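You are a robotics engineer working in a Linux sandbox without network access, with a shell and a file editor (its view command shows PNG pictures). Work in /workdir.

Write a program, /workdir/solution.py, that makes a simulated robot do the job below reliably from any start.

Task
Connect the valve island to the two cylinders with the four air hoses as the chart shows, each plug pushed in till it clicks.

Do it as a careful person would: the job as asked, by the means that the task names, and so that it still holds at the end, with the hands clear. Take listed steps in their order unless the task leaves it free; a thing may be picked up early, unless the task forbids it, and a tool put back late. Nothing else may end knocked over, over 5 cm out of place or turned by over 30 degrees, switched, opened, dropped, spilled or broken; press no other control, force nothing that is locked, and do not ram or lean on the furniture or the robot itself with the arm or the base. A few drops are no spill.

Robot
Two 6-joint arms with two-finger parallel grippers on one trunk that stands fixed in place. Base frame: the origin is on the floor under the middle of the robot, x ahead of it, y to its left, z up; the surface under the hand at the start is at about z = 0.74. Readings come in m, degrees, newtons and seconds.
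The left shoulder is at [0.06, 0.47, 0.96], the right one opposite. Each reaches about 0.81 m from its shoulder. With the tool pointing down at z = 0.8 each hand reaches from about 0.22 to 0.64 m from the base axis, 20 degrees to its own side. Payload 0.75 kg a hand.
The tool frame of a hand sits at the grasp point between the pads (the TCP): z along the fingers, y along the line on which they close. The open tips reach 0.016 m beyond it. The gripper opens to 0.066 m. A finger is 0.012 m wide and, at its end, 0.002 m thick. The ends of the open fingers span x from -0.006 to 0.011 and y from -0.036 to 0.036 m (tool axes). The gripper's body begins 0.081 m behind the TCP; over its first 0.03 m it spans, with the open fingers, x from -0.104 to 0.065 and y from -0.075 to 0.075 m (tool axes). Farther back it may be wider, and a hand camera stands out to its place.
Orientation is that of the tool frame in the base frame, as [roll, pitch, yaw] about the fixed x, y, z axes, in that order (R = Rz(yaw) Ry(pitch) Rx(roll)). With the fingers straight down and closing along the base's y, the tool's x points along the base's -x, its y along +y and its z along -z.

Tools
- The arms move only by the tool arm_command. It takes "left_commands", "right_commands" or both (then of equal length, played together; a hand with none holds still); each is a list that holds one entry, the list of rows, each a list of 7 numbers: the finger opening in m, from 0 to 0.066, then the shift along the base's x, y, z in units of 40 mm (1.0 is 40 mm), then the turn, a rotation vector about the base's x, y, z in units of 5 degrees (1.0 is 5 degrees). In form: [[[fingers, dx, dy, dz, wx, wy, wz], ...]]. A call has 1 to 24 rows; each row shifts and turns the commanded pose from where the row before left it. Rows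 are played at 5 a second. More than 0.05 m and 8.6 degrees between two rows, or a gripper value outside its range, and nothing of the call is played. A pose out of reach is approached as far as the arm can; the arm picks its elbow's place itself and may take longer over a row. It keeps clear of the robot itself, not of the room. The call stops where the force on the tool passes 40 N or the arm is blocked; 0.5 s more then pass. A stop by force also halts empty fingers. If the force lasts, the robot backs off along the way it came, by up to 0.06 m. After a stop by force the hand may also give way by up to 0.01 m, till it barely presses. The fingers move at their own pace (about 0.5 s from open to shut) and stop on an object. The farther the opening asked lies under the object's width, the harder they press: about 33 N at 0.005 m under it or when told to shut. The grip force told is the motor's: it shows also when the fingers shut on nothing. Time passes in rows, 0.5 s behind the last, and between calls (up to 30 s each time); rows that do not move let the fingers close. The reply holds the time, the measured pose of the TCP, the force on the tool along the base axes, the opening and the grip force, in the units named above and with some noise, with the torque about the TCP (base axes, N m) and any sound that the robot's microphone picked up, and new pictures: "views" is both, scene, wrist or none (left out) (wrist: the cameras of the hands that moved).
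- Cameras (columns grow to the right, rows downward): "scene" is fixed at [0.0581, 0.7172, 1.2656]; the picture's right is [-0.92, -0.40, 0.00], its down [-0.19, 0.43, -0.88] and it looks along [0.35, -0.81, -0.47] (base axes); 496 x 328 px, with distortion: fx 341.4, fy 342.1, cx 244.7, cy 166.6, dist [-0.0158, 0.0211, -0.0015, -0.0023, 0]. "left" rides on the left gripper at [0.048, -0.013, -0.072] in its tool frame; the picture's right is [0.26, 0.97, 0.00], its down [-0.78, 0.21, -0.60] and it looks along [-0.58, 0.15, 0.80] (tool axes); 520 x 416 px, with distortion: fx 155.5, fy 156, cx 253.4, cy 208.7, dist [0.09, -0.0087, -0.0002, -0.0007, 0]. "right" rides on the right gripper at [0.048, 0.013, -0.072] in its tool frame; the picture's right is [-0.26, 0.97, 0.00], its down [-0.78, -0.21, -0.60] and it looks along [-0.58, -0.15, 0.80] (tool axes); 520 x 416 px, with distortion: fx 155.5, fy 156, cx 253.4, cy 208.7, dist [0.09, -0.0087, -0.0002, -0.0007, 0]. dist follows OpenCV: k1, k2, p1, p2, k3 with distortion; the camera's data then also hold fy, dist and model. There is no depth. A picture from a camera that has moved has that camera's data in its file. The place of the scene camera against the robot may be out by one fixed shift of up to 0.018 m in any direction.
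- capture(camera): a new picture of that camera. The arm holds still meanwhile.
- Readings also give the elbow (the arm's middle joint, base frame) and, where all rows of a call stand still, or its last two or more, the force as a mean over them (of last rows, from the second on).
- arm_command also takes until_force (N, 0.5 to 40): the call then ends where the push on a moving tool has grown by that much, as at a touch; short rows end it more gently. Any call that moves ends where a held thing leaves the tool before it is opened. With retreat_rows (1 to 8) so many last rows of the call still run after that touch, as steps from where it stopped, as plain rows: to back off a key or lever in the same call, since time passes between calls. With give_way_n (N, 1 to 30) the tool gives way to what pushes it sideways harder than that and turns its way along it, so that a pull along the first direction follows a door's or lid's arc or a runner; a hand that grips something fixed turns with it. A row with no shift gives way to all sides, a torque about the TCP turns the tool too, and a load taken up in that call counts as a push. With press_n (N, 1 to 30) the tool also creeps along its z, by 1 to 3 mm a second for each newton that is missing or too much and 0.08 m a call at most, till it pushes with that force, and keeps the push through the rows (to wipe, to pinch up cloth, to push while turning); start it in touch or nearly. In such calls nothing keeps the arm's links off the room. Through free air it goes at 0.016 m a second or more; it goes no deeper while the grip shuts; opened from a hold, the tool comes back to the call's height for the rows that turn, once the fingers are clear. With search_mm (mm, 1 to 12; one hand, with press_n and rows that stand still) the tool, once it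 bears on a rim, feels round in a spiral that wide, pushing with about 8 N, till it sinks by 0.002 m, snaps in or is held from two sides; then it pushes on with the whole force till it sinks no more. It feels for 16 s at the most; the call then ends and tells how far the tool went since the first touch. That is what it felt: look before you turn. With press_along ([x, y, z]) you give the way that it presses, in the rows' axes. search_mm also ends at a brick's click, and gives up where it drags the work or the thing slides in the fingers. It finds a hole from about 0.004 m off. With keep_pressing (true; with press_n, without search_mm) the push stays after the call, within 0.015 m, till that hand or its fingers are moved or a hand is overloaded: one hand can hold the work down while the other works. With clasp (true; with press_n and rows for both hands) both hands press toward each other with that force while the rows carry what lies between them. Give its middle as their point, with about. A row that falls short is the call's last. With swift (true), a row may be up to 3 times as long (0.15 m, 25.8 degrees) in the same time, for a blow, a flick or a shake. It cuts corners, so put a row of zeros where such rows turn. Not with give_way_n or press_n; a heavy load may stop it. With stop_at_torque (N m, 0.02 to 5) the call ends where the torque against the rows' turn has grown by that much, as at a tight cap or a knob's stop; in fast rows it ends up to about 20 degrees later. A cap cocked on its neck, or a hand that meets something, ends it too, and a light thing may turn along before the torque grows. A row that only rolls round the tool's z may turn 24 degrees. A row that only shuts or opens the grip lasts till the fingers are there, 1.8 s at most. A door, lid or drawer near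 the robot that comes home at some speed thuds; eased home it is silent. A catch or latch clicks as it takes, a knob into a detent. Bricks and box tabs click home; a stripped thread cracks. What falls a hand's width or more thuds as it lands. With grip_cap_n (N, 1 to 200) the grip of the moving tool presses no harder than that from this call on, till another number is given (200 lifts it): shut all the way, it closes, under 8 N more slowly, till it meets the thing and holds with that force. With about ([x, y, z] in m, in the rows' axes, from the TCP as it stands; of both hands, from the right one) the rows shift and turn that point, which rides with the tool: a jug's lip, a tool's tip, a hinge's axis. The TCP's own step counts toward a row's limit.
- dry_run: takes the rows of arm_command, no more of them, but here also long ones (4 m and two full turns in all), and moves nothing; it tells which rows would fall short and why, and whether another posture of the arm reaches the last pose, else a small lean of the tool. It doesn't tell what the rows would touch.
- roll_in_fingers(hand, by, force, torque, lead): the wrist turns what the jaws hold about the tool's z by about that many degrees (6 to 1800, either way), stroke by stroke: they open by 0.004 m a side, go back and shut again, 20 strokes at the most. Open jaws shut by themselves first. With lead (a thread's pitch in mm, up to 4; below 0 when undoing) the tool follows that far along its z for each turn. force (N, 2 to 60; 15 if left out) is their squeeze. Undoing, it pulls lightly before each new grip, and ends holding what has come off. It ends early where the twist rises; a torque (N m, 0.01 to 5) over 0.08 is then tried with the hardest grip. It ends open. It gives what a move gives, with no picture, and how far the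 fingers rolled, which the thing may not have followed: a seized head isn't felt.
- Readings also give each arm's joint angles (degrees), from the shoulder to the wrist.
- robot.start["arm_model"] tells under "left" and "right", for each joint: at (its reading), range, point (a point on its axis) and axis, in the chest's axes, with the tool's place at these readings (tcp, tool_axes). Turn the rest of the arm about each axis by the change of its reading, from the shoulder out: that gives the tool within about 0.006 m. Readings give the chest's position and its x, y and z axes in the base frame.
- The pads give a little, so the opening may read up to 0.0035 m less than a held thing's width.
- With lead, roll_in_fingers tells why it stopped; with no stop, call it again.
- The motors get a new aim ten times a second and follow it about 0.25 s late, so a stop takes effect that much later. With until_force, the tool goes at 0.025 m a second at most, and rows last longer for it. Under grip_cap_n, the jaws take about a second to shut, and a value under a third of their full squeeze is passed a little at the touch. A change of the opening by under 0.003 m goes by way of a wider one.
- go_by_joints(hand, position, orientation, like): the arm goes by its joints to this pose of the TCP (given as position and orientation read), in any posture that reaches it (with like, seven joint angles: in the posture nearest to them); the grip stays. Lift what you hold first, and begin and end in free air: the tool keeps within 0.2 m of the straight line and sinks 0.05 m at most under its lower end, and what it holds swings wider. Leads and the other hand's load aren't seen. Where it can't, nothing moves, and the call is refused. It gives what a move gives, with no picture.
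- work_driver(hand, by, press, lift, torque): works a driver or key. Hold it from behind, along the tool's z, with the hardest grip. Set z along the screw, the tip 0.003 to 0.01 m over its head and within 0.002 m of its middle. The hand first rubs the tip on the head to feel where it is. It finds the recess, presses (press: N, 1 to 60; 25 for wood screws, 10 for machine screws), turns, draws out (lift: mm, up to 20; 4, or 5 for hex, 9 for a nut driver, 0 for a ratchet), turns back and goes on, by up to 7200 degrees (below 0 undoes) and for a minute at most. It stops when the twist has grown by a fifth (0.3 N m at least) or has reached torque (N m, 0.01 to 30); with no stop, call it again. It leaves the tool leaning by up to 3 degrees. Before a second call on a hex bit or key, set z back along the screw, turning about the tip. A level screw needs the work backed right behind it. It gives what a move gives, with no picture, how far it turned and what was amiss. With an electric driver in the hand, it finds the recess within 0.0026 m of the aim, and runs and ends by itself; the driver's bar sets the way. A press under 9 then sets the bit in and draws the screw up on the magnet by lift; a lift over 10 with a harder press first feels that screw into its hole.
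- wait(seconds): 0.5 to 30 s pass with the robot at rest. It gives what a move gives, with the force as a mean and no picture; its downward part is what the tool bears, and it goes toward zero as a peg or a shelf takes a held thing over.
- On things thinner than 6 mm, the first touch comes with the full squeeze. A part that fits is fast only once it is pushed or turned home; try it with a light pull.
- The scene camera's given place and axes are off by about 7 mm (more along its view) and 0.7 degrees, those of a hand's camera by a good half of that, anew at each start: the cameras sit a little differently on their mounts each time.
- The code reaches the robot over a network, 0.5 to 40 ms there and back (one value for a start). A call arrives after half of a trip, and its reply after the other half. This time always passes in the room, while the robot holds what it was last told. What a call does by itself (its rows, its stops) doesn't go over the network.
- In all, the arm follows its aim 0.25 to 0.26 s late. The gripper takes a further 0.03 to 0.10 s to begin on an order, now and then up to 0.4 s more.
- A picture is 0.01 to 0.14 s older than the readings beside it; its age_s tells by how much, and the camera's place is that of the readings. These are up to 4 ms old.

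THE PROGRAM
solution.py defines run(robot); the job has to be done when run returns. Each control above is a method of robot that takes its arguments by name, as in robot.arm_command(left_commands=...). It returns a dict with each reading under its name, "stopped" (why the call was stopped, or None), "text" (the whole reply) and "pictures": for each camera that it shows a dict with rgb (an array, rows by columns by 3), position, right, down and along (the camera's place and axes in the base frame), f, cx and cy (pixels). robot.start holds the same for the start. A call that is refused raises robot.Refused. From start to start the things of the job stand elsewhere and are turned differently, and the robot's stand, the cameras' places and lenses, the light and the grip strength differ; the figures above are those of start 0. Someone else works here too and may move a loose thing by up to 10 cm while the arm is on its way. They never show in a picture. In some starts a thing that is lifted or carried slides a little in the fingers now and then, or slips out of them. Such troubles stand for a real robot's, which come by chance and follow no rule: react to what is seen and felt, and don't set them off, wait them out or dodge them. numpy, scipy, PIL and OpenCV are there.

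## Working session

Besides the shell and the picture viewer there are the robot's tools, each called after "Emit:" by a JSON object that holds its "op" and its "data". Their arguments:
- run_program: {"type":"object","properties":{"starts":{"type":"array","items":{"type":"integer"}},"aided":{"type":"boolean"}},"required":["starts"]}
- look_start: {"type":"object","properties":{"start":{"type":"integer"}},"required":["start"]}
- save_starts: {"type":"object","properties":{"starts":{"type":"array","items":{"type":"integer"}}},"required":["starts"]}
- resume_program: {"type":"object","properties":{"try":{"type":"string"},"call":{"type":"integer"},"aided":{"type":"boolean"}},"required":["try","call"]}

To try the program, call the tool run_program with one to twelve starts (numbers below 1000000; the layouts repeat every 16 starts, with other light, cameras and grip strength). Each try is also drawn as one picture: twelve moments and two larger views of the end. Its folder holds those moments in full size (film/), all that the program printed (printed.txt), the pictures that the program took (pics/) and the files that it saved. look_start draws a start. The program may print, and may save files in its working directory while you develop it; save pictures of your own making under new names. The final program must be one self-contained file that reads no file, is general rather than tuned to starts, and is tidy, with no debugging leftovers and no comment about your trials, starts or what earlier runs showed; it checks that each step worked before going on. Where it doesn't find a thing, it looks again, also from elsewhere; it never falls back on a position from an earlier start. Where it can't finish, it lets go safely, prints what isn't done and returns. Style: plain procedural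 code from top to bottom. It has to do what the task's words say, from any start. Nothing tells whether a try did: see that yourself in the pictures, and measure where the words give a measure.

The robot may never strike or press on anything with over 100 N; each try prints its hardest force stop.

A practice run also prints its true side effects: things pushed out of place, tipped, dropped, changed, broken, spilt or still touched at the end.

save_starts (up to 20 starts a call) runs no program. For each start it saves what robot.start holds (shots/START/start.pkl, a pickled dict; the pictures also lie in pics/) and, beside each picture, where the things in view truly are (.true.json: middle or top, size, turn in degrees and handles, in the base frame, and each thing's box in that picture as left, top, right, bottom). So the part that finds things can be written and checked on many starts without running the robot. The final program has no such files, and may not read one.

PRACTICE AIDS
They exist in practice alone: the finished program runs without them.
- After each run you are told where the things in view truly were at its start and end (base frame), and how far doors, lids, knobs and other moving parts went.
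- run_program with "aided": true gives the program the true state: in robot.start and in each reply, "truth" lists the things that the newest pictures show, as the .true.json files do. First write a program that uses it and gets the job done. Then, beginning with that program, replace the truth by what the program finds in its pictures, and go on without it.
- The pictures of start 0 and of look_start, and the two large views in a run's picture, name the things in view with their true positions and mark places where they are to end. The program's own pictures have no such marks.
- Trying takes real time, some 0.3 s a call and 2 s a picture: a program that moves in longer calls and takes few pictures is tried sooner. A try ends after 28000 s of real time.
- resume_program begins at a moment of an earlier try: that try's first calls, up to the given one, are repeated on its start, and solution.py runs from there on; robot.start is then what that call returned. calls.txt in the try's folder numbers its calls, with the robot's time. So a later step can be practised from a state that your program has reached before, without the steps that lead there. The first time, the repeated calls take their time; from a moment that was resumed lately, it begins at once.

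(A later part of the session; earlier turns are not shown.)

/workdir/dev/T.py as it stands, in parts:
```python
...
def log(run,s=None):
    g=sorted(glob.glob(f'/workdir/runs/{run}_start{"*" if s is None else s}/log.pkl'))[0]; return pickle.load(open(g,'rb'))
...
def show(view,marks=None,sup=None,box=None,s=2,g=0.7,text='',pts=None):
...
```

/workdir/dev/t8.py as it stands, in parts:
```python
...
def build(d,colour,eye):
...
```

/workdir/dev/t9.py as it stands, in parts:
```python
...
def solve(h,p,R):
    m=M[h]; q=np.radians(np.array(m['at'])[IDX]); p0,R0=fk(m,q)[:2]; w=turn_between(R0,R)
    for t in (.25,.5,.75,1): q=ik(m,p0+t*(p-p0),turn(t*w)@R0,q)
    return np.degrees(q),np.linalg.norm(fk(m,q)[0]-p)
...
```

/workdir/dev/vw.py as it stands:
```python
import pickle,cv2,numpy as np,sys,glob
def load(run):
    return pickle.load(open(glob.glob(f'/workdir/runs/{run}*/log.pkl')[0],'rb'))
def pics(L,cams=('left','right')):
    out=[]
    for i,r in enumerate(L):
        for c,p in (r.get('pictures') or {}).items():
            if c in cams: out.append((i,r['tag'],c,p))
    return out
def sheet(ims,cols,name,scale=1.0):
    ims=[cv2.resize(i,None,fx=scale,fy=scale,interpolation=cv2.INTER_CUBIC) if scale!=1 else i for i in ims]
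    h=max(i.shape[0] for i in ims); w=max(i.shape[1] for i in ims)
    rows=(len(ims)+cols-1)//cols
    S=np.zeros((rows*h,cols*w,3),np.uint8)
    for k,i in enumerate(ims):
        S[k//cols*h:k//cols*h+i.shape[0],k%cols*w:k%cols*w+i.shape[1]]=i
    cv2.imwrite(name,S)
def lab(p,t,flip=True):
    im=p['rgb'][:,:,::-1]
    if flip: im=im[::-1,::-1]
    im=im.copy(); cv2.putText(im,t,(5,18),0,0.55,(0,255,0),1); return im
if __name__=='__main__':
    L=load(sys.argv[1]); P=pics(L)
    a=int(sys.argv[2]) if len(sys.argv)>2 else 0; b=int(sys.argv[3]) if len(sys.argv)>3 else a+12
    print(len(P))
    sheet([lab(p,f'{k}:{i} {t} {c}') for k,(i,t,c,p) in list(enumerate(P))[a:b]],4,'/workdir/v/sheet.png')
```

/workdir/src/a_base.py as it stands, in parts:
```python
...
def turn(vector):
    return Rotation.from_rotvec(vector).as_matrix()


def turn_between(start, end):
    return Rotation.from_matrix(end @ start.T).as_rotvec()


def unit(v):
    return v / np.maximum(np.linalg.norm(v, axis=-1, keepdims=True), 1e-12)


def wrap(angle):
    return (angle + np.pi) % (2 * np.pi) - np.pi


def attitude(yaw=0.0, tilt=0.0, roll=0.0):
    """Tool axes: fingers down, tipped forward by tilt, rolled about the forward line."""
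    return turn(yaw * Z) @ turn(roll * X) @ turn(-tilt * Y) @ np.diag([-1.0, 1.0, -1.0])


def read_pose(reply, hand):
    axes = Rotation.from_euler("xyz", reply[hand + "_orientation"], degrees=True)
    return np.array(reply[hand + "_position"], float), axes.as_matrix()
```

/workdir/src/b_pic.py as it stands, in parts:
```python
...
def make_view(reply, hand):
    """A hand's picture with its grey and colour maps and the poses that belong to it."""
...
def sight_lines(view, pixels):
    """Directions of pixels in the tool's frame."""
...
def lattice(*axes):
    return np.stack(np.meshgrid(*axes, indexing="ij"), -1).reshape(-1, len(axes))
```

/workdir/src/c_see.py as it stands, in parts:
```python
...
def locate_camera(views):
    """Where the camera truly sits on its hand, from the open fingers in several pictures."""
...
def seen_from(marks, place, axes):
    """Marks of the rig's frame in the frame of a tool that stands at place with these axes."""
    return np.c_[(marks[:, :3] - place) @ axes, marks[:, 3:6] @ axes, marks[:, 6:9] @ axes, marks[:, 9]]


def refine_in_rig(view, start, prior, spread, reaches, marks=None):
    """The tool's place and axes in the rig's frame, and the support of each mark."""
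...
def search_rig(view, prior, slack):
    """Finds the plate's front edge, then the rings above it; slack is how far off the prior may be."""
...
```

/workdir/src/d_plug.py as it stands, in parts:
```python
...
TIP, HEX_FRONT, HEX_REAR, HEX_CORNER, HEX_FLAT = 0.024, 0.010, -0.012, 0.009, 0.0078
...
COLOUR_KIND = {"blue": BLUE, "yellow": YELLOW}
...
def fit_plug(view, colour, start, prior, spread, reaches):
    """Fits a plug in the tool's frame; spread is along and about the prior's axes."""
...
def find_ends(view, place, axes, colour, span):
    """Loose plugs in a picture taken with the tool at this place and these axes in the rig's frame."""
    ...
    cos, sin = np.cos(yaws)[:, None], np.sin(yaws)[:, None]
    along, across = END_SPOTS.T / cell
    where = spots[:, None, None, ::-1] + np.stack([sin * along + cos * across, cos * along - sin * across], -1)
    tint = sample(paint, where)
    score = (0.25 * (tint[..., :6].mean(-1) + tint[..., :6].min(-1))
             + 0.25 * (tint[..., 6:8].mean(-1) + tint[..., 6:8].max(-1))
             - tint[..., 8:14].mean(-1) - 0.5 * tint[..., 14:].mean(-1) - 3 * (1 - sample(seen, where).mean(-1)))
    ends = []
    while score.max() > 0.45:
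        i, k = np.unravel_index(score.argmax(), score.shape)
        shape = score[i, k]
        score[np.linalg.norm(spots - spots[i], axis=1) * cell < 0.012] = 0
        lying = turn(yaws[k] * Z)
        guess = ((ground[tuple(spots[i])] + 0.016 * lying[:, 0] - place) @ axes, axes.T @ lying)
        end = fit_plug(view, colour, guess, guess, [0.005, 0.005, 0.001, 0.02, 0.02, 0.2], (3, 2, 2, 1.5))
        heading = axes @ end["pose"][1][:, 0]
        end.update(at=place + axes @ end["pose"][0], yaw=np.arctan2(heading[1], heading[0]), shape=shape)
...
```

```bash
cd /workdir; cat > src/e_arm.py <<'E'


# ---------------------------------------------------------------- moving the arms
# Goals are true poses of the tool in the rig's frame.  Each arm keeps what its camera last
# told about the error of its readings: a shift of the place and a lean of the axes.

JOINTS = [0, 1, 3, 4, 5, 6]
DEAD_BAND = np.array([0.08, 0.84, 0.33, 0.15, 0.12, 0.05]) * DEG    # friction, to either side
STIFFNESS = np.array([64, 156, 315, 37, 100, 8.0])                  # N m per radian
WIDE = 0.066


def new_cell(robot):
    cell = {"robot": robot, "reply": robot.start, "heading": np.eye(3), "filled": []}
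    for hand in HANDS:
        cell[hand] = {"cell": cell, "hand": hand, "side": SIDE[hand], "model": robot.start["arm_model"][hand],
                      "aim": read_pose(robot.start, hand), "grip": WIDE, "sag": np.zeros(6),
                      "shift": -np.array([0.5, 0, TABLE]), "lean": np.eye(3), "eye": None, "plug": None}
    return cell


def forward(arm, joints):
    """The tool's pose in the base frame and its Jacobian."""
    model, reply = arm["model"], arm["cell"]["reply"]
    axes, place = np.array(reply["chest axes"]).T, np.array(reply["chest position"])
    lines = []
    for angle, k in zip(joints, JOINTS):
        axis, point = unit(np.array(model["axis"][k])), np.array(model["point"][k])
        lines.append((axes @ axis, axes @ point + place))
        step = turn(axis * (angle - model["at"][k] * DEG))
        place, axes = place + axes @ (point - step @ point), axes @ step
    place = place + axes @ model["tcp"]
    axes = Rotation.from_matrix(axes @ np.array(model["tool_axes"]).T).as_matrix()
    directions, points = np.array(lines).transpose(1, 0, 2)
    return (place, axes), np.c_[np.cross(directions, place - points), directions].T


def inverse(arm, pose, joints):
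    """Joint angles for a pose in the base frame, reached from the given ones."""
    for _ in range(40):
        (place, axes), jacobian = forward(arm, joints)
        error = np.r_[pose[0] - place, turn_between(axes, pose[1])]
        if np.abs(error).max() < 1e-6:
            break
        step = np.linalg.solve(jacobian.T @ jacobian + 1e-5 * np.eye(6), jacobian.T @ error)
        joints = joints + step * min(1, 0.25 / np.abs(step).max())
        joints[2] = max(joints[2], 5 * DEG)
    return joints


def joints_now(arm):
    reply = arm["cell"]["reply"]
    return inverse(arm, read_pose(reply, arm["hand"]), np.array(reply[arm["hand"] + "_joint angles"])[JOINTS] * DEG)


def joints_for(arm, pose):
    reading = arm["cell"]["heading"].T @ (pose[0] - arm["shift"]), arm["lean"].T @ pose[1]
    return inverse(arm, reading, joints_now(arm))


def pose_now(arm):
    place, axes = read_pose(arm["cell"]["reply"], arm["hand"])
    return arm["cell"]["heading"] @ place + arm["shift"], arm["lean"] @ axes


def set_pose_now(arm, pose):
    place, axes = read_pose(arm["cell"]["reply"], arm["hand"])
    arm["shift"], arm["lean"] = pose[0] - arm["cell"]["heading"] @ place, pose[1] @ axes.T


def grip_width(arm):
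    return arm["cell"]["reply"][arm["hand"] + "_grip_width"]


def play(legs, step=0.03, still=1, look=False):
    """Takes each arm's aim in a straight line to a new one, with the fingers at arm["grip"]."""
    cell = legs[0][0]["cell"]
    ways = [np.r_[aim[0] - arm["aim"][0], turn_between(arm["aim"][1], aim[1])] for arm, aim in legs]
    count = max(int(max(np.linalg.norm(w[:3]) / step, np.linalg.norm(w[3:]) / (7 * DEG))) + 1 for w in ways)
    rows = {}
    for (arm, aim), way in zip(legs, ways):
        row = (way / count / np.repeat([0.04, 5 * DEG], 3)).tolist()
        rows[arm["hand"] + "_commands"] = [[arm["grip"]] + row] * count + [[arm["grip"]] + [0.0] * 6] * still
        arm["aim"] = aim
    for first in range(0, count + still, 24):
        pictures = {"views": "wrist"} if look and first + 24 >= count + still else {}
        cell["reply"] = cell["robot"].arm_command(
            **{name: [part[first:first + 24]] for name, part in rows.items()}, **pictures)
        record(cell)  #DBG
        if cell["reply"]["stopped"]:
            say("stopped:", cell["reply"]["stopped"])  #DBG
            for arm, _ in legs:
                arm["aim"] = forward(arm, joints_now(arm) + arm["sag"])[0]
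            return False
    return True


def move(legs, step=0.03, look=False, push=None):
    """Moves arms to poses, allowing for sag and friction; push is a force along the rig's x.

    Without a push the way is taken to be free, and the move teaches how the joints sag.
    """
    plans = []
    for arm, pose in legs:
        now, goal = joints_now(arm), joints_for(arm, pose)
        aim = np.where(np.abs(goal - now) > 0.04 * DEG, goal + arm["sag"] + np.sign(goal - now) * DEAD_BAND,
                       inverse(arm, arm["aim"], now))
        if push:
            aim += push * arm["cell"]["heading"][0] @ forward(arm, goal)[1][:3] / STIFFNESS
        plans.append((arm, now, aim))
    done = play([(arm, forward(arm, aim)[0]) for arm, _, aim in plans], step, look=look)
    for arm, before, aim in plans:
        if done and push is None:
            now = joints_now(arm)
            went, lag = now - before, aim - now
            rate = np.interp(np.abs(went), [0.11 * DEG, 0.12 * DEG, 1.5 * DEG], [0, 0.5, 1])
            arm["sag"] += rate * (lag - np.sign(went) * DEAD_BAND - arm["sag"])
            arm["sag"] = np.clip(np.clip(arm["sag"], lag - 1.2 * DEAD_BAND, lag + 1.2 * DEAD_BAND), -3 * DEG, 3 * DEG)
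    return done


def settle(arm, pose, tolerance, step=0.02, tries=5):
    """Moves again and again till the readings are within the tolerance along each axis."""
    for _ in range(tries):
        move([(arm, pose)], step)
        if (np.abs(pose_now(arm)[0] - pose[0]) < tolerance).all():
            return True
    return False


def set_grip(arm, opening):
    arm["grip"] = opening
    return play([(arm, arm["aim"])], still=4)


def look(arm):
    """The arm's picture: the one that came with the last move, else a new one."""
    cell, hand = arm["cell"], arm["hand"]
    if hand not in (cell["reply"].get("pictures") or {}):
        cell["reply"] = dict(cell["reply"], pictures=cell["robot"].capture(camera=hand)["pictures"])
        record(cell, True)  #DBG
    view = make_view(cell["reply"], hand)
    if arm["eye"] is not None:
        view["eye"] = arm["eye"]
    return view
E
cat > src/f_job.py <<'E'


# ---------------------------------------------------------------- finding the rig and the hoses

SURVEY_HEIGHT = 0.21
CARRY_HEIGHT = 0.075
TILT = 15 * DEG


def rig_support(support):
    """How well the plate's edge and the rings were seen."""
    edge, rings = support[:len(EDGE_MARKS)], support[len(EDGE_MARKS):][:16 * len(PORT_Y)]
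    return np.nansum(edge) / max(np.isfinite(edge).sum(), 10), np.nansum(rings) / 16


def find_rig(cell):
    """Sets each arm's frame to the rig's, and finds where the cameras sit on the hands."""
    arms = [cell[hand] for hand in HANDS]
    views = {arm["hand"]: [look(arm)] for arm in arms}
    found = {}
    for x, y, tilt in ((0.33, 0.17, 30), (0.30, 0.13, 25), (0.35, 0.22, 30), (0.28, 0.20, 35)):
        for arm in arms:
            arm["shift"], arm["lean"] = -np.array([0.5, 0, TABLE]), np.eye(3)
        move([(arm, (np.array([x - 0.5, arm["side"] * y, 0.19]), attitude(0, tilt * DEG))) for arm in arms], look=True)
        for arm in arms:
            views[arm["hand"]].append(look(arm))
            arm["eye"], _ = locate_camera([dict(v, eye=views[arm["hand"]][0]["eye"]) for v in views[arm["hand"]]])
            pose, support = search_rig(look(arm), pose_now(arm), 0.16)
            edge, rings = rig_support(support)
            say(arm["hand"], "eye", arm["eye"] / MM, "rig", pose[0] / MM, edge, rings)  #DBG
            if edge > 0.9 and rings > 1.0:
                found[arm["hand"]] = pose, read_pose(cell["reply"], arm["hand"])
        if len(found) == 2:
            seen, read = (found["left"][k][0] - found["right"][k][0] for k in (0, 1))
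            if abs(np.linalg.norm(seen) - np.linalg.norm(read)) < 0.025:
                cell["heading"] = turn(wrap(np.arctan2(seen[1], seen[0]) - np.arctan2(read[1], read[0])) * Z)
                for arm in arms:
                    pose, reading = found[arm["hand"]]
                    arm["table fit"] = pose[0] - cell["heading"] @ reading[0], pose[1] @ reading[1].T
                say("heading", turn_between(np.eye(3), cell["heading"]) / DEG)  #DBG
                return True
    return False


def coloured_ground(view, pose):
    """Points of the table, in the rig's frame, that a hose covers in this picture."""
    rows, columns = np.nonzero((view["blue"][::2, ::2] > 0.14) | (view["yellow"][::2, ::2] > 0.14))
    if not len(rows):
        return np.zeros((0, 3))
    lines = sight_lines(view, 2.0 * np.c_[columns, rows]) @ pose[1].T
    lines = lines[lines[:, 2] < -0.45]
    eye = pose[0] + pose[1] @ view["eye"]
    points = eye + lines * (0.004 - eye[2]) / lines[:, 2:]
    return points[points[:, 0] < PLATE_FRONT]


def loose_ends(arm, view, span):
    """The plugs that lie on the table in this picture, the best seen first."""
    ends = [end for colour in COLOUR_KIND for end in find_ends(view, *pose_now(arm), colour, span)]
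    for end in ends:
        end["quality"] = end["shape"] + end["boot"] + end["metal"]
    return sorted((e for e in ends if e["quality"] > 1.45 and e["metal"] > 0.2 and e["at"][0] < -0.008),
                  key=lambda e: -e["quality"])


def survey(arms, spots=((-0.07, 0.29), (-0.20, 0.27))):
    """Looks over each arm's half of the table and lists the plugs and hoses there."""
    for arm in arms:
        arm["shift"], arm["lean"] = arm["table fit"]
        arm.update(grip=WIDE, ends=[], clutter=np.zeros((0, 3)))
    for x, y in spots:
        move([(arm, (np.array([x, arm["side"] * y, SURVEY_HEIGHT]), attitude())) for arm in arms], look=True)
        for arm in arms:
            view = look(arm)
            arm["ends"] += [e for e in loose_ends(arm, view, 0.3) if e["at"][1] * arm["side"] > -0.03]
            arm["clutter"] = np.vstack([arm["clutter"], coloured_ground(view, pose_now(arm))])
    for arm in arms:
        ends = sorted(arm["ends"], key=lambda e: -e["quality"])
        arm["ends"] = [e for i, e in enumerate(ends)
                       if all(o["colour"] != e["colour"] or apart(o, e) > 0.014 for o in ends[:i])]
        say(arm["hand"], "ends", [(e["colour"][0], *(e["at"][:2] / MM).astype(int).tolist(), int(e["yaw"] / DEG), round(float(e["quality"]), 1), (room(e, arm["ends"], arm["clutter"]) / MM).astype(int).tolist()) for e in arm["ends"]])  #DBG


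def apart(one, other):
    return np.linalg.norm((one["at"] - other["at"])[:2])


def plug_bodies(ends):
    body = lattice(np.arange(-0.012, 0.011, 0.004), [-HEX_CORNER, 0, HEX_CORNER], [0])
    return np.vstack([np.zeros((0, 3))] + [e["at"] + body @ turn(e["yaw"] * Z).T for e in ends])


def room(end, ends, clutter):
    """The free width beside a plug's axis where the fingers go, to its left and to its right."""
    points = np.vstack([clutter, plug_bodies([e for e in ends if e is not end])])
    along, across, _ = ((points - end["at"]) @ turn(end["yaw"] * Z)).T
    across = across[np.abs(along) < 0.007]
    return np.array([min([0.03, *(k * across)[k * across > 0.0085]]) for k in (1, -1)])


# ---------------------------------------------------------------- picking a plug up

def grasp_pose(arm, end, opening, offset=0.0):
    """The pose with the finger ends on the table beside the hexagon, leaning clear of the rig."""
    lean = np.clip(23 * DEG - np.arctan((-end["at"][0] - 0.022) / 0.08), 0, 30 * DEG)
    for yaw in end["yaw"] - arm["side"] * np.arange(0, 60, 3) * DEG:
        axes = attitude(yaw, TILT + lean * max(np.cos(yaw), 0), -lean * np.sin(yaw))
        corners = lattice([-0.005, 0.005], [-opening / 2 - 0.001, opening / 2 + 0.001], [0]) @ axes.T
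        depth = (HEX_FLAT + corners[:, 2].min()) / -axes[2, 2]
        place = end["at"] + turn(end["yaw"] * Z) @ [-0.001, offset, 0] + axes @ [-FINGER_X, 0, depth - FINGER_END]
        if abs(joints_for(arm, (place, axes))[5]) < 167 * DEG:
            break
    return place, axes


def raised(pose, height):
    return pose[0] + height * Z, pose[1]


def sight_end(arm, end, span, within):
    """The same plug in a new picture, and the room beside it."""
    view = look(arm)
    ends = loose_ends(arm, view, span)
    same = [e for e in ends if e["colour"] == end["colour"] and apart(e, end) < within]
    if not same:
        return None, None
    end = min(same, key=lambda e: apart(e, end))
    mark(arm, "hover", view, end)  #DBG
    return end, room(end, ends, coloured_ground(view, pose_now(arm)))


def holding(arm):
    return arm["grip"] == 0 and 0.012 < grip_width(arm) < 0.0185


def take(arm, end):
    """Picks a plug up by its hexagon, with the camera over the hose."""
    arm["grip"] = 0.04
    for _ in range(3):
        expected = end
        move([(arm, raised(grasp_pose(arm, end, 0.03), 0.09))], look=True)
        end, free = sight_end(arm, end, 0.16, 0.13)
        if end is None:
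            say("not seen from above")  #DBG
            return False
        if apart(end, expected) < 0.02:
            break
    inner = np.clip(free - 0.003, 0.011, 0.015)
    arm["grip"], offset = float(inner.sum()), (inner[0] - inner[1]) / 2
    say(arm["hand"], "take", end["colour"], end["at"] / MM, end["yaw"] / DEG, "free", free / MM)  #DBG
    settle(arm, raised(grasp_pose(arm, end, arm["grip"], offset), 0.022), 0.002)
    closer, _ = sight_end(arm, end, 0.07, 0.012)
    if closer is None:
        say("not seen from close")  #DBG
        move([(arm, raised(pose_now(arm), 0.07))])
        return False
    say("  closer", (closer["at"] - end["at"]) / MM, closer["yaw"] / DEG, closer["quality"])  #DBG
    pose = grasp_pose(arm, closer, arm["grip"], offset)
    settle(arm, raised(pose, 0.018), np.array([0.001, 0.001, 0.003]), tries=3)
    move([(arm, raised(pose, -0.004))], 0.006, push=0)
    say("  down", (pose_now(arm)[0] - pose[0]) / MM)  #DBG
    set_grip(arm, 0.0)
    say("  width", grip_width(arm))  #DBG
    if not holding(arm):
        set_grip(arm, 0.03)
        move([(arm, raised(pose, 0.09))], 0.02)
        return False
    middle = pose[1].T @ (closer["at"] - pose[0]) * [1, 0, 1]
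    heading = unit(pose[1].T @ turn(closer["yaw"] * Z)[:, 0] * [1, 0, 1])
    arm["plug"] = {"colour": end["colour"], "pose": (middle, np.c_[heading, Y, np.cross(heading, Y)])}
    move([(arm, raised(pose, 0.025))], 0.012)
    place, axes = raised(pose, CARRY_HEIGHT)
    move([(arm, (np.array([min(place[0], -0.07), place[1], place[2]]), axes))], 0.02)
    return holding(arm)


def find_mate(holder, seeker, colour):
    """Draws the held end outward till one plug of that colour follows on the other side."""
    place, axes = pose_now(holder)
    before = [e for e in seeker["ends"] if e["colour"] == colour]
    for pull in np.arange(0, 0.19, 0.03):
        move([(holder, (place + holder["side"] * pull * Y, axes))], 0.015)
        survey([seeker])
        after = [e for e in seeker["ends"] if e["colour"] == colour]
        moved = [e for e in after if all(apart(e, o) > 0.012 for o in before)]
        stayed = [e for e in after if any(apart(e, o) < 0.006 for o in before)]
        say("pull", pull, len(moved), len(stayed))  #DBG
        if len(moved) == 1 and len(stayed) == 1:
            return moved[0]
    return None


# ---------------------------------------------------------------- plugging in

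def tip_now(arm):
    (place, axes), (middle, frame) = pose_now(arm), arm["plug"]["pose"]
    return place + axes @ (middle + TIP * frame[:, 0])


def plug_pose(arm, tip):
    """The tool's pose that puts the held plug's tip at this point, square to the rig."""
    middle, frame = arm["plug"]["pose"]
    axes = attitude(0, TILT, arm["roll"])
    for _ in range(2):
        axes = turn(np.cross(axes @ frame[:, 0], X)) @ axes
    return tip - axes @ (middle + TIP * frame[:, 0]), axes


def before_port(port, distance, height=PORT_Z):
    return np.array([-distance, PORT_Y[port], height])


def choose_roll(arm, port):
    """Leans the hand toward its own shoulder where the port lies far across."""
    for roll in np.arange(0, 36, 5) * DEG:
        arm["roll"] = -arm["side"] * roll
        if joints_for(arm, plug_pose(arm, before_port(port, -0.013)))[2] > 50 * DEG:
            break


def measure_plug(arm, view):
    """How the plug sits in the fingers."""
    colour, (middle, frame) = arm["plug"]["colour"], arm["plug"]["pose"]
    heading = unit(frame[:, 0] * [1, 0, 1])
    level = np.c_[heading, Y, np.cross(heading, Y)]
    spread = [0.004, 0.0003, 0.0015, 0.1, 0.12, 0.015]
    fits = []
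    for along, pitch, roll in lattice([0, -0.003, 0.003], [0, -8 * DEG, 8 * DEG], [0, 30 * DEG]):
        prior = middle * [1, 0, 1] + along * heading, level @ turn(pitch * Y) @ turn(roll * X)
        fits.append(fit_plug(view, colour, prior, prior, spread, (4, 3, 2, 1.5, 1.5)))
    return max(fits, key=lambda f: f["boot"] + f["metal"])


def sight_rig(arm, slack):
    view, prior = look(arm), pose_now(arm)
    fits = [refine_in_rig(view, prior, prior, [slack / 2] * 3 + [0.02] * 3, (5, 3, 2, 1.5))]
    if slack > 0.005:
        fits.append(search_rig(view, prior, slack))
    pose, support = max(fits, key=lambda f: np.nansum(f[1]))
    say("  rig", (pose[0] - prior[0]) / MM, turn_between(prior[1], pose[1]) / DEG, np.array(rig_support(support)))  #DBG
    mark(arm, "rig", view, {"pose": pose, "support": support})  #DBG
    set_pose_now(arm, pose)


def push_home(arm, port, line):
    """Feeds the nipple into the bore, then pushes harder and harder till the plug snaps in."""
    move([(arm, plug_pose(arm, line + 0.0015 * X))], 0.003, push=1)
    say("   touch", (tip_now(arm) - line) / MM)  #DBG
    for force in (5, 8, 11, 14, 17, 20, 23):
        depth = (tip_now(arm) - line)[0]
        move([(arm, plug_pose(arm, line + (depth + 0.002) * X))], 0.003, push=force, look=force == 8)
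        snap = "snap" in arm["cell"]["reply"]["text"]
        say("   push", force, (tip_now(arm) - line) / MM, arm["cell"]["reply"][arm["hand"] + "_contact_force"], grip_width(arm), snap, true_tip(arm, port))  #DBG
        if force == 8:  #DBG
            mark(arm, "contact", look(arm), {})  #DBG
        if snap:
            return True
        if force == 8 and (tip_now(arm) - line)[0] < 0.003:
            return False
    return False


def plug_in(arm, port):
    for dy, dz in ((0, 0), (0, 0), (0, 1.5), (0, -1.5), (1.5, 0), (-1.5, 0)):
        move([(arm, plug_pose(arm, before_port(port, 0.09, 0.055)))], 0.02, look=True)
        if not holding(arm):
            return False
        view = look(arm)
        arm["plug"] = measure_plug(arm, view)
        mark(arm, "held", view, arm["plug"])  #DBG
        say(arm["hand"], port, "held", held_text(arm))  #DBG
        settle(arm, plug_pose(arm, before_port(port, 0.018)), 0.002)
        sight_rig(arm, 0.02)
        line = before_port(port, 0) + np.array([0, dy, dz]) * MM
        settle(arm, plug_pose(arm, line - 0.008 * X), np.array([0.002, 0.001, 0.001]))
        sight_rig(arm, 0.003)
        say("  seen", (tip_now(arm) - line) / MM, true_tip(arm, port))  #DBG
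        settle(arm, plug_pose(arm, line - 0.004 * X), np.array([0.0015, 0.0005, 0.0005]))
        say("  ready", (tip_now(arm) - line) / MM)  #DBG
        if push_home(arm, port, line):
            return True
        move([(arm, plug_pose(arm, line - 0.015 * X))], 0.005, push=0)
    return False


def let_go(arm):
    """Eases the push, opens a little and draws the fingers off upward and back."""
    place, axes = pose_now(arm)
    aim = forward(arm, joints_now(arm) + arm["sag"])[0]
    play([(arm, aim)], 0.004)
    set_grip(arm, 0.026)
    arm["plug"] = None
    move([(arm, (place - 0.03 * axes[:, 2], axes))], 0.01)
    move([(arm, (place + [-0.05, 0, 0.09], axes))])


def connect(cell, colour, ports):
    arms = [cell[hand] for hand in HANDS]
    survey(arms)
    choices = [(min(room(e, arm["ends"], arm["clutter"]).min(), 0.02) + 0.02 * e["at"][0], arm, e)
               for arm in arms for e in arm["ends"] if e["colour"] == colour]
    _, first, end = max(choices, key=lambda c: c[0])
    second = arms[first is arms[0]]
    if not take(first, end):
        return False
    mates = [e for e in second["ends"] if e["colour"] == colour]
    mate = mates[0] if len(mates) == 1 else find_mate(first, second, colour)
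    if mate is None or not take(second, mate):
        return False
    for arm, port in zip(arms, ports):
        choose_roll(arm, port)
    move([(arm, plug_pose(arm, before_port(port, 0.10, CARRY_HEIGHT))) for arm, port in zip(arms, ports)], 0.02)
    for arm, port in zip(arms, ports):
        done = plug_in(arm, port)
        say("RESULT", port, done)  #DBG
        let_go(arm)
        cell["filled"].append(port)
        move([(arm, (np.array([-0.10, arm["side"] * 0.29, SURVEY_HEIGHT]), attitude()))], look=True)
    return True


CHART = [("blue", ("GATE OUT", "2A")), ("yellow", ("1B", "PUSHER IN")),
         ("blue", ("1A", "PUSHER OUT")), ("yellow", ("GATE IN", "2B"))]


def run(robot):
    cell = new_cell(robot)
    if not find_rig(cell):
        print("The rig was not found; no hose is connected.")
        return
    for colour, ports in CHART:
        if not connect(cell, colour, ports):
            say("FAILED", colour, ports)  #DBG
            break
E
cat > dev/dbg.py <<'E'


# ---- development only
import pickle, time, traceback
np.set_printoptions(precision=1, suppress=True, linewidth=220)
LOG, LINES = [], []
def record(cell, shot=False):
    r = cell["reply"]
    LOG.append(dict(r, shot=shot, tag="", aims={h: cell[h]["aim"] for h in HANDS}, sag={h: cell[h]["sag"].copy() for h in HANDS}, marks=[]))
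def say(*a):
    LINES.append("[%d] " % len(LOG) + " ".join("%.3g" % x if isinstance(x, float) else str(x) for x in a))
def mark(arm, tag, view, what):
    LOG[-1]["marks"].append(dict(what, tag=tag, hand=arm["hand"], eye=view["eye"], now=pose_now(arm), plug=arm["plug"]))
def true_tip(arm, port):
    r = arm["cell"]["reply"]
    if arm["hand"] not in (r.get("pictures") or {}) or "truth" not in r: return ""
    p = read_pose(r, arm["hand"])[0]
    ps = [t for t in r["truth"] if t["name"] == "hose plug"]
    if not ps: return ""
    t = min(ps, key=lambda t: np.linalg.norm(t["centre"] - p))
    y, e = np.radians(t["yaw"]), np.radians(t["tilt"] - 90)
    tip = np.array(t["centre"]) + 0.024 * np.array([-np.sin(y) * np.cos(e), np.cos(y) * np.cos(e), np.sin(e)])
    return "TRUE %s yaw %d pitch %d" % ((tip - [0, PORT_Y[port], 0.788]) / MM, t["yaw"] + 90, t["tilt"] - 90)
def held_text(arm):
    p = arm["plug"]; m, f = p["pose"]
    return "%s tilt %.1f yaw %.1f roll %.0f boot %.2f metal %.2f tip %.2f w %.1f" % (m / MM, np.degrees(np.arcsin(f[2, 0])), np.degrees(np.arcsin(f[1, 0])), np.degrees(np.arctan2(-f[1, 2], f[1, 1])), p["boot"], p["metal"], p["tip"], grip_width(arm) / MM)
_run = run
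def run(robot):
    t = time.time()
    try:
        _run(robot)
    except Exception:
        LINES.append(traceback.format_exc()); print(LINES[-1][-600:])
    finally:
        open("trace.txt", "w").write("\n".join(LINES) + "\n")
        pickle.dump([dict(robot.start, tag="start", marks=[])] + LOG, open("log.pkl", "wb"))
        print(" ".join(l.split("] ", 1)[1].replace("RESULT ", "") for l in LINES if "RESULT" in l or "FAILED" in l), "real %d s" % (time.time() - t))
E
cat > dev/build.sh <<'E'
#!/bin/bash
# build.sh [final]
cd /workdir
if [ "$1" = final ]; then cat src/[a-z]_*.py | grep -v '#DBG$' > solution.py; else cat src/[a-z]_*.py dev/dbg.py > solution.py; fi
python -m py_compile solution.py && wc -l solution.py
E
chmod +x dev/build.sh; sed -i 's/while score.max() > 0.45/while score.max() > 0.6/' src/d_plug.py; dev/build.sh
```

```text
991 solution.py
```

Emit:
{"op": "run_program", "data": {"starts": [0,2,8], "aided": true}}

```text
start 0: the program ran to its end; ended at 205 s after 151 calls; force stops 1, the hardest at 40 N; side effects: none; picture: runs/017_start0/film.png
truly, at the start (base frame, m): blue hose middle [0.417, -0.058, 0.744]; hose plug middle [0.418, 0.232, 0.748], turned 0.0 degrees; hose plug middle [0.417, -0.348, 0.748], turned 180.0 degrees; yellow hose middle [0.346, 0.045, 0.748]; hose plug middle [0.324, 0.318, 0.748], turned 20.0 degrees; hose plug middle [0.222, -0.194, 0.748], turned 133.0 degrees; blue hose middle [0.355, -0.09, 0.746]; hose plug middle [0.286, 0.19, 0.748], turned 21.0 degrees; hose plug middle [0.37, -0.377, 0.748], turned 171.0 degrees; yellow hose middle [0.301, -0.003, 0.744]; hose plug middle [0.384, 0.274, 0.748], turned -14.0 degrees; hose plug middle [0.26, -0.285, 0.748], turned -177.0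 degrees; air line chart middle [0.726, 0.056, 0.898], turned -97.0 degrees
truly, at the end (base frame, m): blue hose middle [0.338, -0.012, 0.757]; hose plug middle [0.412, -0.27, 0.748], turned -146.0 degrees; yellow hose middle [0.301, 0.075, 0.747]; hose plug middle [0.347, 0.36, 0.749], turned -11.0 degrees; hose plug middle [0.239, -0.205, 0.748], turned 158.0 degrees; blue hose middle [0.316, 0.058, 0.748]; hose plug middle [0.327, 0.341, 0.748], turned 0.0 degrees; hose plug middle [0.411, -0.194, 0.748], turned -136.0 degrees; yellow hose middle [0.301, -0.002, 0.744]; hose plug middle [0.384, 0.274, 0.748], turned -16.0 degrees; hose plug middle [0.26, -0.285, 0.748], turned -177.0 degrees; air line chart middle [0.726, 0.056, 0.898], turned -97.0 degrees
GATE OUT True 2A False FAILED yellow ('1B', 'PUSHER IN') real 383 s

start 2: the program ran to its end; ended at 41 s after 26 calls; force stops 2, the hardest at 40 N; side effects: blue hose b is still touched; picture: runs/017_start2/film.png
truly, at the start (base frame, m): blue hose middle [0.46, 0.085, 0.745]; hose plug middle [0.422, 0.371, 0.748], turned 18.0 degrees; hose plug middle [0.469, -0.205, 0.748], turned -179.0 degrees; yellow hose middle [0.444, 0.191, 0.744]; hose plug middle [0.476, 0.479, 0.748], turned -3.0 degrees; hose plug middle [0.41, -0.097, 0.748], turned 174.0 degrees; blue hose middle [0.362, 0.072, 0.744]; hose plug middle [0.36, 0.362, 0.748], turned 1.0 degrees; hose plug middle [0.365, -0.218, 0.748], turned -179.0 degrees; yellow hose middle [0.311, -0.021, 0.744]; hose plug middle [0.331, 0.268, 0.748], turned -4.0 degrees; hose plug middle [0.291, -0.31, 0.748], turned 176.0 degrees
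truly, at the end (base frame, m): blue hose middle [0.441, 0.049, 0.769]; hose plug middle [0.433, 0.336, 0.748], turned 1.0 degrees; hose plug middle [0.451, -0.234, 0.824], turned -179.0 degrees; yellow hose middle [0.444, 0.191, 0.744]; hose plug middle [0.476, 0.479, 0.748], turned -3.0 degrees; hose plug middle [0.41, -0.097, 0.748], turned 174.0 degrees; blue hose middle [0.362, 0.072, 0.744]; hose plug middle [0.36, 0.362, 0.748], turned 1.0 degrees; hose plug middle [0.365, -0.218, 0.748], turned -179.0 degrees; yellow hose middle [0.311, -0.021, 0.744]; hose plug middle [0.331, 0.268, 0.748], turned -4.0 degrees; hose plug middle [0.291, -0.31, 0.748], turned 176.0 degrees; air line chart middle [0.793, 0.077, 0.898], turned -96.0 degrees
FAILED blue ('GATE OUT', '2A') real 65 s

start 8: the program ran to its end; ended at 233 s after 140 calls; force stops 2, the hardest at 40 N; side effects: none; picture: runs/017_start8/film.png
truly, at the start (base frame, m): blue hose middle [0.412, 0.061, 0.746]; hose plug middle [0.377, 0.348, 0.748], turned 10.0 degrees; hose plug middle [0.424, -0.228, 0.748], turned 179.0 degrees; yellow hose middle [0.382, 0.085, 0.745]; hose plug middle [0.412, 0.372, 0.748], turned 0.0 degrees; hose plug middle [0.309, -0.196, 0.748], turned 163.0 degrees; blue hose middle [0.348, 0.124, 0.746]; hose plug middle [0.317, 0.412, 0.748], turned 6.0 degrees; hose plug middle [0.384, -0.164, 0.748], turned -171.0 degrees; yellow hose middle [0.248, 0.021, 0.744]; hose plug middle [0.231, 0.311, 0.748], turned 3.0 degrees; hose plug middle [0.265, -0.268, 0.748], turned -177.0 degrees; air line chart middle [0.749, -0.047, 0.898], turned -96.0 degrees
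truly, at the end (base frame, m): blue hose middle [0.355, 0.086, 0.77]; hose plug middle [0.455, 0.23, 0.788], turned -91.0 degrees; hose plug middle [0.453, 0.023, 0.788], turned -88.0 degrees; yellow hose middle [0.385, 0.084, 0.744]; hose plug middle [0.424, 0.371, 0.748], turned -4.0 degrees; hose plug middle [0.32, -0.198, 0.748], turned 165.0 degrees; blue hose middle [0.332, 0.122, 0.746]; hose plug middle [0.319, 0.41, 0.748], turned -3.0 degrees; hose plug middle [0.384, -0.162, 0.748], turned -173.0 degrees; yellow hose middle [0.248, 0.021, 0.744]; hose plug middle [0.231, 0.311, 0.748], turned 3.0 degrees; hose plug middle [0.265, -0.268, 0.748], turned -177.0 degrees; safety goggles middle [0.77, 0.62, 0.777], turned -75.0 degrees
solution.py:432: RuntimeWarning: Mean of empty slice.
  "tip": support[marks[:, 0] > 0.02].mean(), "marks": placed(marks, *pose(values)), "support": support}
  ret = ret.dtype.type(ret / rcount)
GATE OUT True 2A True FAILED yellow ('1B', 'PUSHER IN') real 410 s
```

```bash
cd /workdir; cut -c1-230 runs/017_start2/trace.txt; echo; cut -c1-200 runs/017_start8/trace.txt
```

```text
[1] left eye [ 47.6 -10.3 -72.6] rig [-188.5  112.2  206.1] 0.994 4.64
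[1] right eye [ 44.1  12.6 -68. ] rig [-194.4 -220.5  193. ] 0.997 4.81
[1] heading [ 0.  0. -1.]
[3] left ends [('y', -35, 412, 87, 2.6, [30, 30]), ('y', -184, 203, 87, 2.6, [30, 27]), ('b', -89, 305, 109, 2.4, [30, 30]), ('b', -153, 296, 89, 2.3, [30, 30])]
[3] right ends [('y', -232, -364, -93, 2.9, [30, 30]), ('b', -60, -260, -89, 2.7, [30, 30]), ('b', -159, -271, -90, 2.5, [30, 30]), ('y', -116, -151, -96, 2.4, [30, 30])]
[4] right take blue [ -55.2 -260.6    8.2] -88.2 free [30. 30.]
[6]   closer [ 1.6  0.1 -0.1] -87.9 2.43
[8]   down [-0.4 -1.5  3.5]
[9] stopped: stopped in row 1 (right hand): the force on the tool passed its limit at 40 N (the readings are from after the stop); the commanded pose is now the measured one
[9]   width 0.0166
[14] left ends [('y', -35, 412, 88, 2.6, [30, 30]), ('b', -85, 301, 104, 2.5, [30, 30]), ('y', -185, 203, 91, 2.4, [30, 28]), ('b', -154, 297, 91, 2.3, [30, 30])]
[14] pull 0 0 1
[17] left ends [('y', -35, 412, 87, 2.6, [30, 30]), ('b', -79, 271, 90, 2.6, [30, 21]), ('y', -185, 202, 92, 2.4, [30, 27]), ('b', -154, 296, 91, 2.3, [30, 30])]
[17] pull 0.03 1 1
[18] left take blue [-85.5 279.9   8. ] 91.5 free [30. 24.]
[21]   closer [0.6 3.2 0.8] 91.8 2.68
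[23]   down [-0.4  1.2  5.3]
[24] stopped: stopped in row 1 (left hand): the force on the tool passed its limit at 40 N (the readings are from after the stop); the commanded pose is now the measured one
[24]   width 0.022
[26] FAILED blue ('GATE OUT', '2A')

[1] left eye [ 49.9 -11.9 -71.8] rig [-136.1  133.5  185.4] 0.996 4.41
[1] right eye [ 48.8   9.1 -73.6] rig [-145.5 -217.8  196.9] 0.998 4.66
[1] heading [ 0.   0.  -1.8]
[3] left ends [('y', -227, 266, 92, 2.4, [30, 30]), ('y', -47, 327, 91, 2.4, [30, 30]), ('b', -82, 303, 102, 2.4, [30, 27]), ('b', -141, 366, 96, 2.4, [30, 30])]
[3] right ends [('y', -208, -320, -87, 2.7, [30, 30]), ('y', -165, -248, -107, 2.6, [30, 30]), ('b', -55, -283, -90, 2.6, [30, 30]), ('b', -96, -216, -80, 1.9, [30, 30])]
[4] right take blue [ -50.7 -285.9    8.1] -90.7 free [30. 30.]
[6]   closer [ 2.2 -1.   0.6] -90.1 2.4
[8]   down [1.8 0.2 5.2]
[9] stopped: stopped in row 1 (right hand): the force on the tool passed its limit at 40 N (the readings are from after the stop); the commanded pose is now the measured one
[9]   width 0.0161
[14] left ends [('y', -226, 266, 93, 2.5, [30, 30]), ('b', -81, 294, 100, 2.4, [30, 30]), ('y', -48, 326, 91, 2.3, [30, 30]), ('b', -142, 365, 97, 2.3, [30, 30])]
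[14] pull 0 0 1
[17] left ends [('y', -227, 266, 93, 2.5, [30, 30]), ('b', -75, 267, 94, 2.4, [30, 27]), ('y', -48, 326, 92, 2.4, [30, 30]), ('b', -141, 365, 91, 2.0, [30, 30])]
[17] pull 0.03 1 1
[18] left take blue [-77.6 263.4   7.7] 92.2 free [30.  26.9]
[20]   closer [ 1.6 -0.  -0.8] 91.6 2.37
[22]   down [-0.   1.6 -0.7]
[23]   width 0.0166
[27] left GATE OUT held [2.8 0.4 9.5] tilt 18.2 yaw -0.5 roll 4 boot 0.43 metal 0.69 tip 0.97 w 16.4
[29]   rig [-3.   1.2  1.3] [ 0.4 -0.3  0.8] [0.9 0.2]
[31]   rig [-0.2  0.5  0.1] [-0.   0.1 -0. ] [0.9 0.7]
[31]   seen [-8.6  0.1 -0.3] TRUE [458.   50.8  -0.2] yaw 2 pitch 2
[34]   ready [-3.   0.3  0.4]
[35]    touch [ 0.3 -0.3 -0.6]
[36]    push 5 [ 2.2  0.  -0.2] [-9.2, 4.2, 1.9] 0.0164 False 
[37]    push 8 [ 6.2  0.  -0. ] [-11.1, 2.6, 0.8] 0.0164 False TRUE [473.   50.4  -0.2] yaw 1 pitch 2
[38]    push 11 [7.6 0.3 0. ] [-16.5, 2.4, 3.1] 0.0164 False 
[39]    push 14 [10.7  0.4  0.6] [-16.7, 0.5, -1.3] 0.0164 False 
[40]    push 17 [12.8  0.8  0.6] [-24.0, 3.2, 0.9] 0.0164 True 
[40] RESULT GATE OUT True
[46] right 2A held [ 4.3 -0.1 10.9] tilt 15.2 yaw -1.0 roll -6 boot 0.52 metal 0.61 tip 0.99 w 16.1
[48]   rig [-2.7  3.1  2.7] [ 0.9 -0.7  0.2] [0.9 1.7]
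[50]   rig [-0.2  0.5 -0.3] [-0.  -0.2 -0. ] [0.9 1.6]
[50]   seen [-9.4  1.1 -0. ] TRUE [456.   51.4   0.4] yaw 1 pitch 1
[51]   ready [-5.1  0.2 -0. ]
[52]    touch [ 0.9 -1.1 -1. ]
[53]    push 5 [ 3.3 -0.1 -0.2] [-3.8, 3.2, 0.0] 0.0161 False 
[54]    push 8 [ 4.6  0.3 -0. ] [-15.5, -10.4, 0.7] 0.0161 False TRUE [470.   49.8   0. ] yaw 2 pitch 0
[55]    push 11 [ 7.9 -0.2  1.9] [-15.2, -3.9, 0.7] 0.0146 False 
[56]    push 14 [8.8 0.4 2.1] [-22.6, -10.7, 1.2] 0.0146 False 
[57] stopped: stopped in row 7 (right hand): the arm was blocked; the commanded pose is now the measured one
[57]    push 17 [ 9.9 -1.   1.4] [-0.7, -3.3, 1.3] 0.0146 False 
[59] stopped: stopped in row 10 (right hand): the arm was blocked; the commanded pose is now the measured one
[59]    push 20 [10.6 -0.8  1.1] [-1.8, -3.3, 1.8] 0.0146 False 
[61] stopped: stopped in row 9 (right hand): the arm was blocked (hand on something outside); the commanded pose is now the measured one
[61]    push 23 [10.9 -0.7  1.2] [-1.2, -1.6, 1.9] 0.0146 False 
[62] stopped: stopped in row 6 (right hand): the force on the tool passed its limit at 40 N (the readings are from after the stop); the commanded pose is now the measured one
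[63] right 2A held [ 4.5 -0.3 10.8] tilt 25.4 yaw 1.5 roll 31 boot 0.60 metal 0.60 tip 0.97 w 14.6
[66]   rig [-2.  -0.  -0.5] [-0.7  0.5 -0.2] [0.9 1.7]
[68]   rig [ 0.1 -0.  -0. ] [-0.1 -0.5 -0.1] [1.  1.9]
[68]   seen [-7.6 -0.8 -0.4] TRUE [459.   48.6  -0.2] yaw -1 pitch 2
[70]   ready [-3.7  0.2 -0.3]
[71]    touch [-0.6 -0.9  0.1]
[72]    push 5 [2.  0.5 0.1] [-6.5, -3.0, 0.8] 0.0146 False 
[73]    push 8 [5.4 0.7 0.2] [-10.3, -6.9, -0.4] 0.0146 False TRUE [472.   49.6   0.3] yaw -1 pitch 3
[74]    push 11 [6.9 1.2 0.2] [-16.0, -5.4, -0.3] 0.0146 False 
[75]    push 14 [8.  1.6 0.2] [-18.2, -3.7, 0.8] 0.0146 False 
[76] stopped: stopped in row 7 (right hand): the arm was blocked; the commanded pose is now the measured one
[76]    push 17 [ 8.7  0.3 -0. ] [-2.2, -4.7, 1.9] 0.0146 False 
[78] stopped: stopped in row 8 (right hand): the arm was blocked; the commanded pose is now the measured one
[78]    push 20 [10.4  0.2 -0. ] [-4.3, -7.3, -0.6] 0.0143 False 
[80] stopped: stopped in row 8 (right hand): the arm was blocked; the commanded pose is now the measured one
[80]    push 23 [10.6  0.3  0.1] [-2.9, -6.1, -0.8] 0.0143 False 
[82] right 2A held [ 4.1  0.2 11.5] tilt 26.8 yaw 0.4 roll 35 boot 0.54 metal 0.57 tip 0.72 w 14.6
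[85]   rig [ 0.9 -0.2  0.1] [0.3 1.  0.3] [0.9 1.9]
[88]   rig [-0.6  0.  -0.1] [-0.3 -0.5 -0.2] [1. 2.]
[88]   seen [-9.  -0.1 -0.6] TRUE [457.  49.   1.] yaw 0 pitch 0
[89]   ready [-3.  -0.1  0.1]
[90]    touch [ 1.   0.2 -0.2]
[91]    push 5 [ 1.9  0.7 -0.6] [-7.6, -4.0, -0.5] 0.0143 False 
[92]    push 8 [ 3.7  0.9 -0.6] [-11.3, -5.4, -1.2] 0.0143 False TRUE [469.   49.4   0. ] yaw 1 pitch 0
[93]    push 11 [ 6.2  1.1 -0.4] [-10.0, 0.0, -3.3] 0.0143 False 
[94]    push 14 [8.  1.4 0. ] [-16.1, -3.0, -2.7] 0.0143 False 
[95] stopped: stopped in row 7 (right hand): the arm was blocked; the commanded pose is now the measured one
[95]    push 17 [ 9.  -0.  -0.8] [-3.7, -7.6, -0.1] 0.0143 False 
[97] stopped: stopped in row 8 (right hand): the arm was blocked; the commanded pose is now the measured one
[97]    push 20 [ 9.4  0.1 -0.6] [-4.1, -7.9, -0.1] 0.0143 False 
[99] stopped: stopped in row 7 (right hand): the arm was blocked; the commanded pose is now the measured one
[99]    push 23 [ 9.4  0.2 -0.3] [-4.4, -6.8, 0.0] 0.0143 False 
[101] right 2A held [ 1.7 -0.1 12.8] tilt 22.0 yaw 1.8 roll 33 boot 0.69 metal 0.47 tip 0.32 w 14.3
[103]   rig [0.3 0.5 0.8] [ 0.1 -0.3 -0.1] [0.9 1.7]
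[106]   rig [-0.2  0.1 -0.1] [-0.1 -0.  -0. ] [0.9 1.9]
[106]   seen [-8.2  1.   0.3] TRUE [454.9  50.8  -3.5] yaw 2 pitch -6
[107]   ready [-3.3  0.  -0.4]
[108]    touch [ 1.9 -1.3 -0.8]
[109]    push 5 [ 2.2 -0.4 -0.4] [-15.1, -13.0, 3.0] 0.0143 False 
[110]    push 8 [2.2 0.5 0.1] [-12.1, -2.7, 3.3] 0.0143 False TRUE [464.9  49.8  -4.5] yaw 2 pitch -6
[112] right 2A held [ 4.4 -0.3 10.8] tilt 31.4 yaw 0.9 roll 32 boot 0.56 metal 0.75 tip nan w 14.3
[115]   rig [-1.4 -1.1 -2.3] [-0.3  0.2  0.2] [1.  1.7]
[117]   rig [-0.   0.4  0.3] [-0. -0. -0.] [1.  2.1]
[117]   seen [-8.6  0.4 -0.1] TRUE [458.   51.2   0.8] yaw -2 pitch 2
[122]   ready [-5.4  0.6 -0.8]
[123]    touch [ 0.9 -0.9 -0.7]
[124]    push 5 [ 2.6 -0.5 -0.5] [-10.4, -9.2, 1.9] 0.0143 False 
[125]    push 8 [ 5.6 -0.3 -0.3] [-13.9, -10.2, 1.7] 0.0143 False TRUE [472.   49.2   0.3] yaw -2 pitch 3
[126]    push 11 [ 6.9 -0.1 -0.3] [-17.6, -10.1, 1.6] 0.0143 False 
[127]    push 14 [ 7.6  0.2 -0.1] [-22.0, -12.3, 2.1] 0.0143 False 
[128]    push 17 [9.3 0.5 0.1] [-20.9, -4.9, -0.4] 0.0143 False 
[129] stopped: stopped in row 3 (right hand): the arm was blocked; the commanded pose is now the measured one
[129]    push 20 [10.6 -1.5 -0.4] [-3.2, -7.0, 0.8] 0.0143 True 
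[129] RESULT 2A True
[136] left ends [('y', -226, 266, 93, 2.5, [30, 30]), ('b', -140, 364, 87, 2.3, [30, 30]), ('y', -35, 325, 89, 2.2, [30, 30])]
[136] right ends [('y', -208, -321, -86, 2.6, [30, 30]), ('y', -154, -252, -103, 2.4, [30, 30]), ('b', -96, -213, -81, 2.0, [30, 30])]
[137] left take yellow [-34.9 322.3   7.7] 86.7 free [30. 30.]
[139] not seen from close
[140] FAILED yellow ('1B', 'PUSHER IN')
```

```bash
cd /workdir; cat >> dev/T.py <<'E'
def marked(L,tags=None,lo=0,hi=9999):
    for i,r in enumerate(L):
        for m in r.get('marks',[]):
            if (tags is None or m['tag'] in tags) and lo<=i<=hi:
                v=make_view(r,m['hand']); v['eye']=m['eye']; yield i,m,v
def draw(i,m,v,box=None,s=1,bare=False):
    if 'marks' in m: mk,su=m['marks'],m['support']
    elif 'support' in m: mk,su=seen_from(RIG_MARKS,*m['pose']),m['support']
    else: mk=su=None
    return show(v,None if bare else mk,su,box=box,s=s,text=f"{i} {m['tag']} {m['hand']}")
E
cat > dev/sm.py <<'E'
# sm.py run start lo hi [tags] [box] [scale] [cols]
exec(open('/workdir/dev/T.py').read())
a=sys.argv[1:]+[None]*8; L=log(a[0],a[1]); box=eval(a[5]) if a[5] else None
sheet([draw(i,m,v,box,float(a[6] or 1),a[8]) for i,m,v in marked(L,a[4].split(',') if a[4] and a[4]!='all' else None,int(a[2]),int(a[3]))],int(a[7] or 3),'/workdir/v/a.png')
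E
python dev/sm.py 017 2 0 30 all None 1.2 3; ls runs/017_start2/film; python - <<'E'
exec(open('/workdir/dev/T.py').read())
for s,ii in ((2,(7,8,9,22,23,24)),(8,(7,8,9,22,23))):
  L=log('017',s)
  for i in ii:
    h='right' if i<10 else 'left'; r=L[i]; print(s,i,r['time_s'],r[h+'_position'],r[h+'_orientation'],r[h+'_contact_force'],r[h+'_moment'],r[h+'_grip_width'],r['aims'][h][0]*1000)
E
```

```text
00_0s.png
01_5s.png
02_5s.png
03_11s.png
04_17s.png
05_23s.png
06_23s.png
07_28s.png
08_33s.png
09_39s.png
10_39s.png
11_41s.png
2 7 13.5 [0.47, -0.2088, 0.7747] [176.2, 18.3, 93.2] [0.7, -0.3, 2.1] [-0.05, 0.09, -0.09] 0.03 [ 470.43 -206.72  769.95]
2 8 15.0 [0.4697, -0.2095, 0.7611] [176.2, 18.6, 93.5] [-7.2, -5.7, 18.0] [-0.06, 0.52, -0.07] 0.0308 [ 470.63 -206.34  748.53]
2 9 15.8 [0.4671, -0.208, 0.761] [176.6, 18.6, 94.1] [-3.8, -1.9, -0.3] [0.18, -0.03, 0.02] 0.0166 [ 470.63 -206.34  748.53]
2 22 35.2 [0.4291, 0.3428, 0.77] [178.5, 14.9, -86.9] [1.5, -1.9, 2.5] [0.05, 0.16, 0.12] 0.03 [429.98 343.04 766.71]
2 23 36.7 [0.4287, 0.3436, 0.7574] [178.1, 15.3, -87.4] [-15.6, 6.1, 25.6] [-0.14, -0.27, -0.03] 0.0282 [433.79 339.88 747.17]
2 24 37.5 [0.4296, 0.3433, 0.7577] [178.2, 15.4, -87.6] [-2.8, 0.0, 2.9] [-0.08, -0.18, -0.09] 0.022 [433.79 339.88 747.17]
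8 7 13.6 [0.4282, -0.2372, 0.776] [172.8, 17.8, 87.8] [7.8, 5.6, -4.8] [-0.16, 0.18, -0.12] 0.0299 [ 432.44 -233.38  781.53]
8 8 15.6 [0.4297, -0.2369, 0.7616] [172.4, 17.9, 88.4] [-12.3, -9.3, 22.8] [0.31, 0.41, 0.03] 0.0309 [ 431.57 -233.96  748.1 ]
8 9 16.3 [0.4265, -0.2354, 0.7606] [173.0, 18.2, 89.1] [-0.8, -0.8, 1.7] [0.25, -0.08, 0.05] 0.0161 [ 431.57 -233.96  748.1 ]
8 22 36.8 [0.3841, 0.3046, 0.7574] [-177.5, 17.5, -93.9] [-7.0, 3.8, 13.4] [0.07, 0.39, 0.1] 0.0304 [387.3  300.01 752.12]
8 23 38.5 [0.3815, 0.3034, 0.7573] [-178.1, 17.7, -94.9] [-8.7, 3.3, 15.5] [0.16, 0.42, 0.05] 0.0166 [387.3  300.01 752.12]
```

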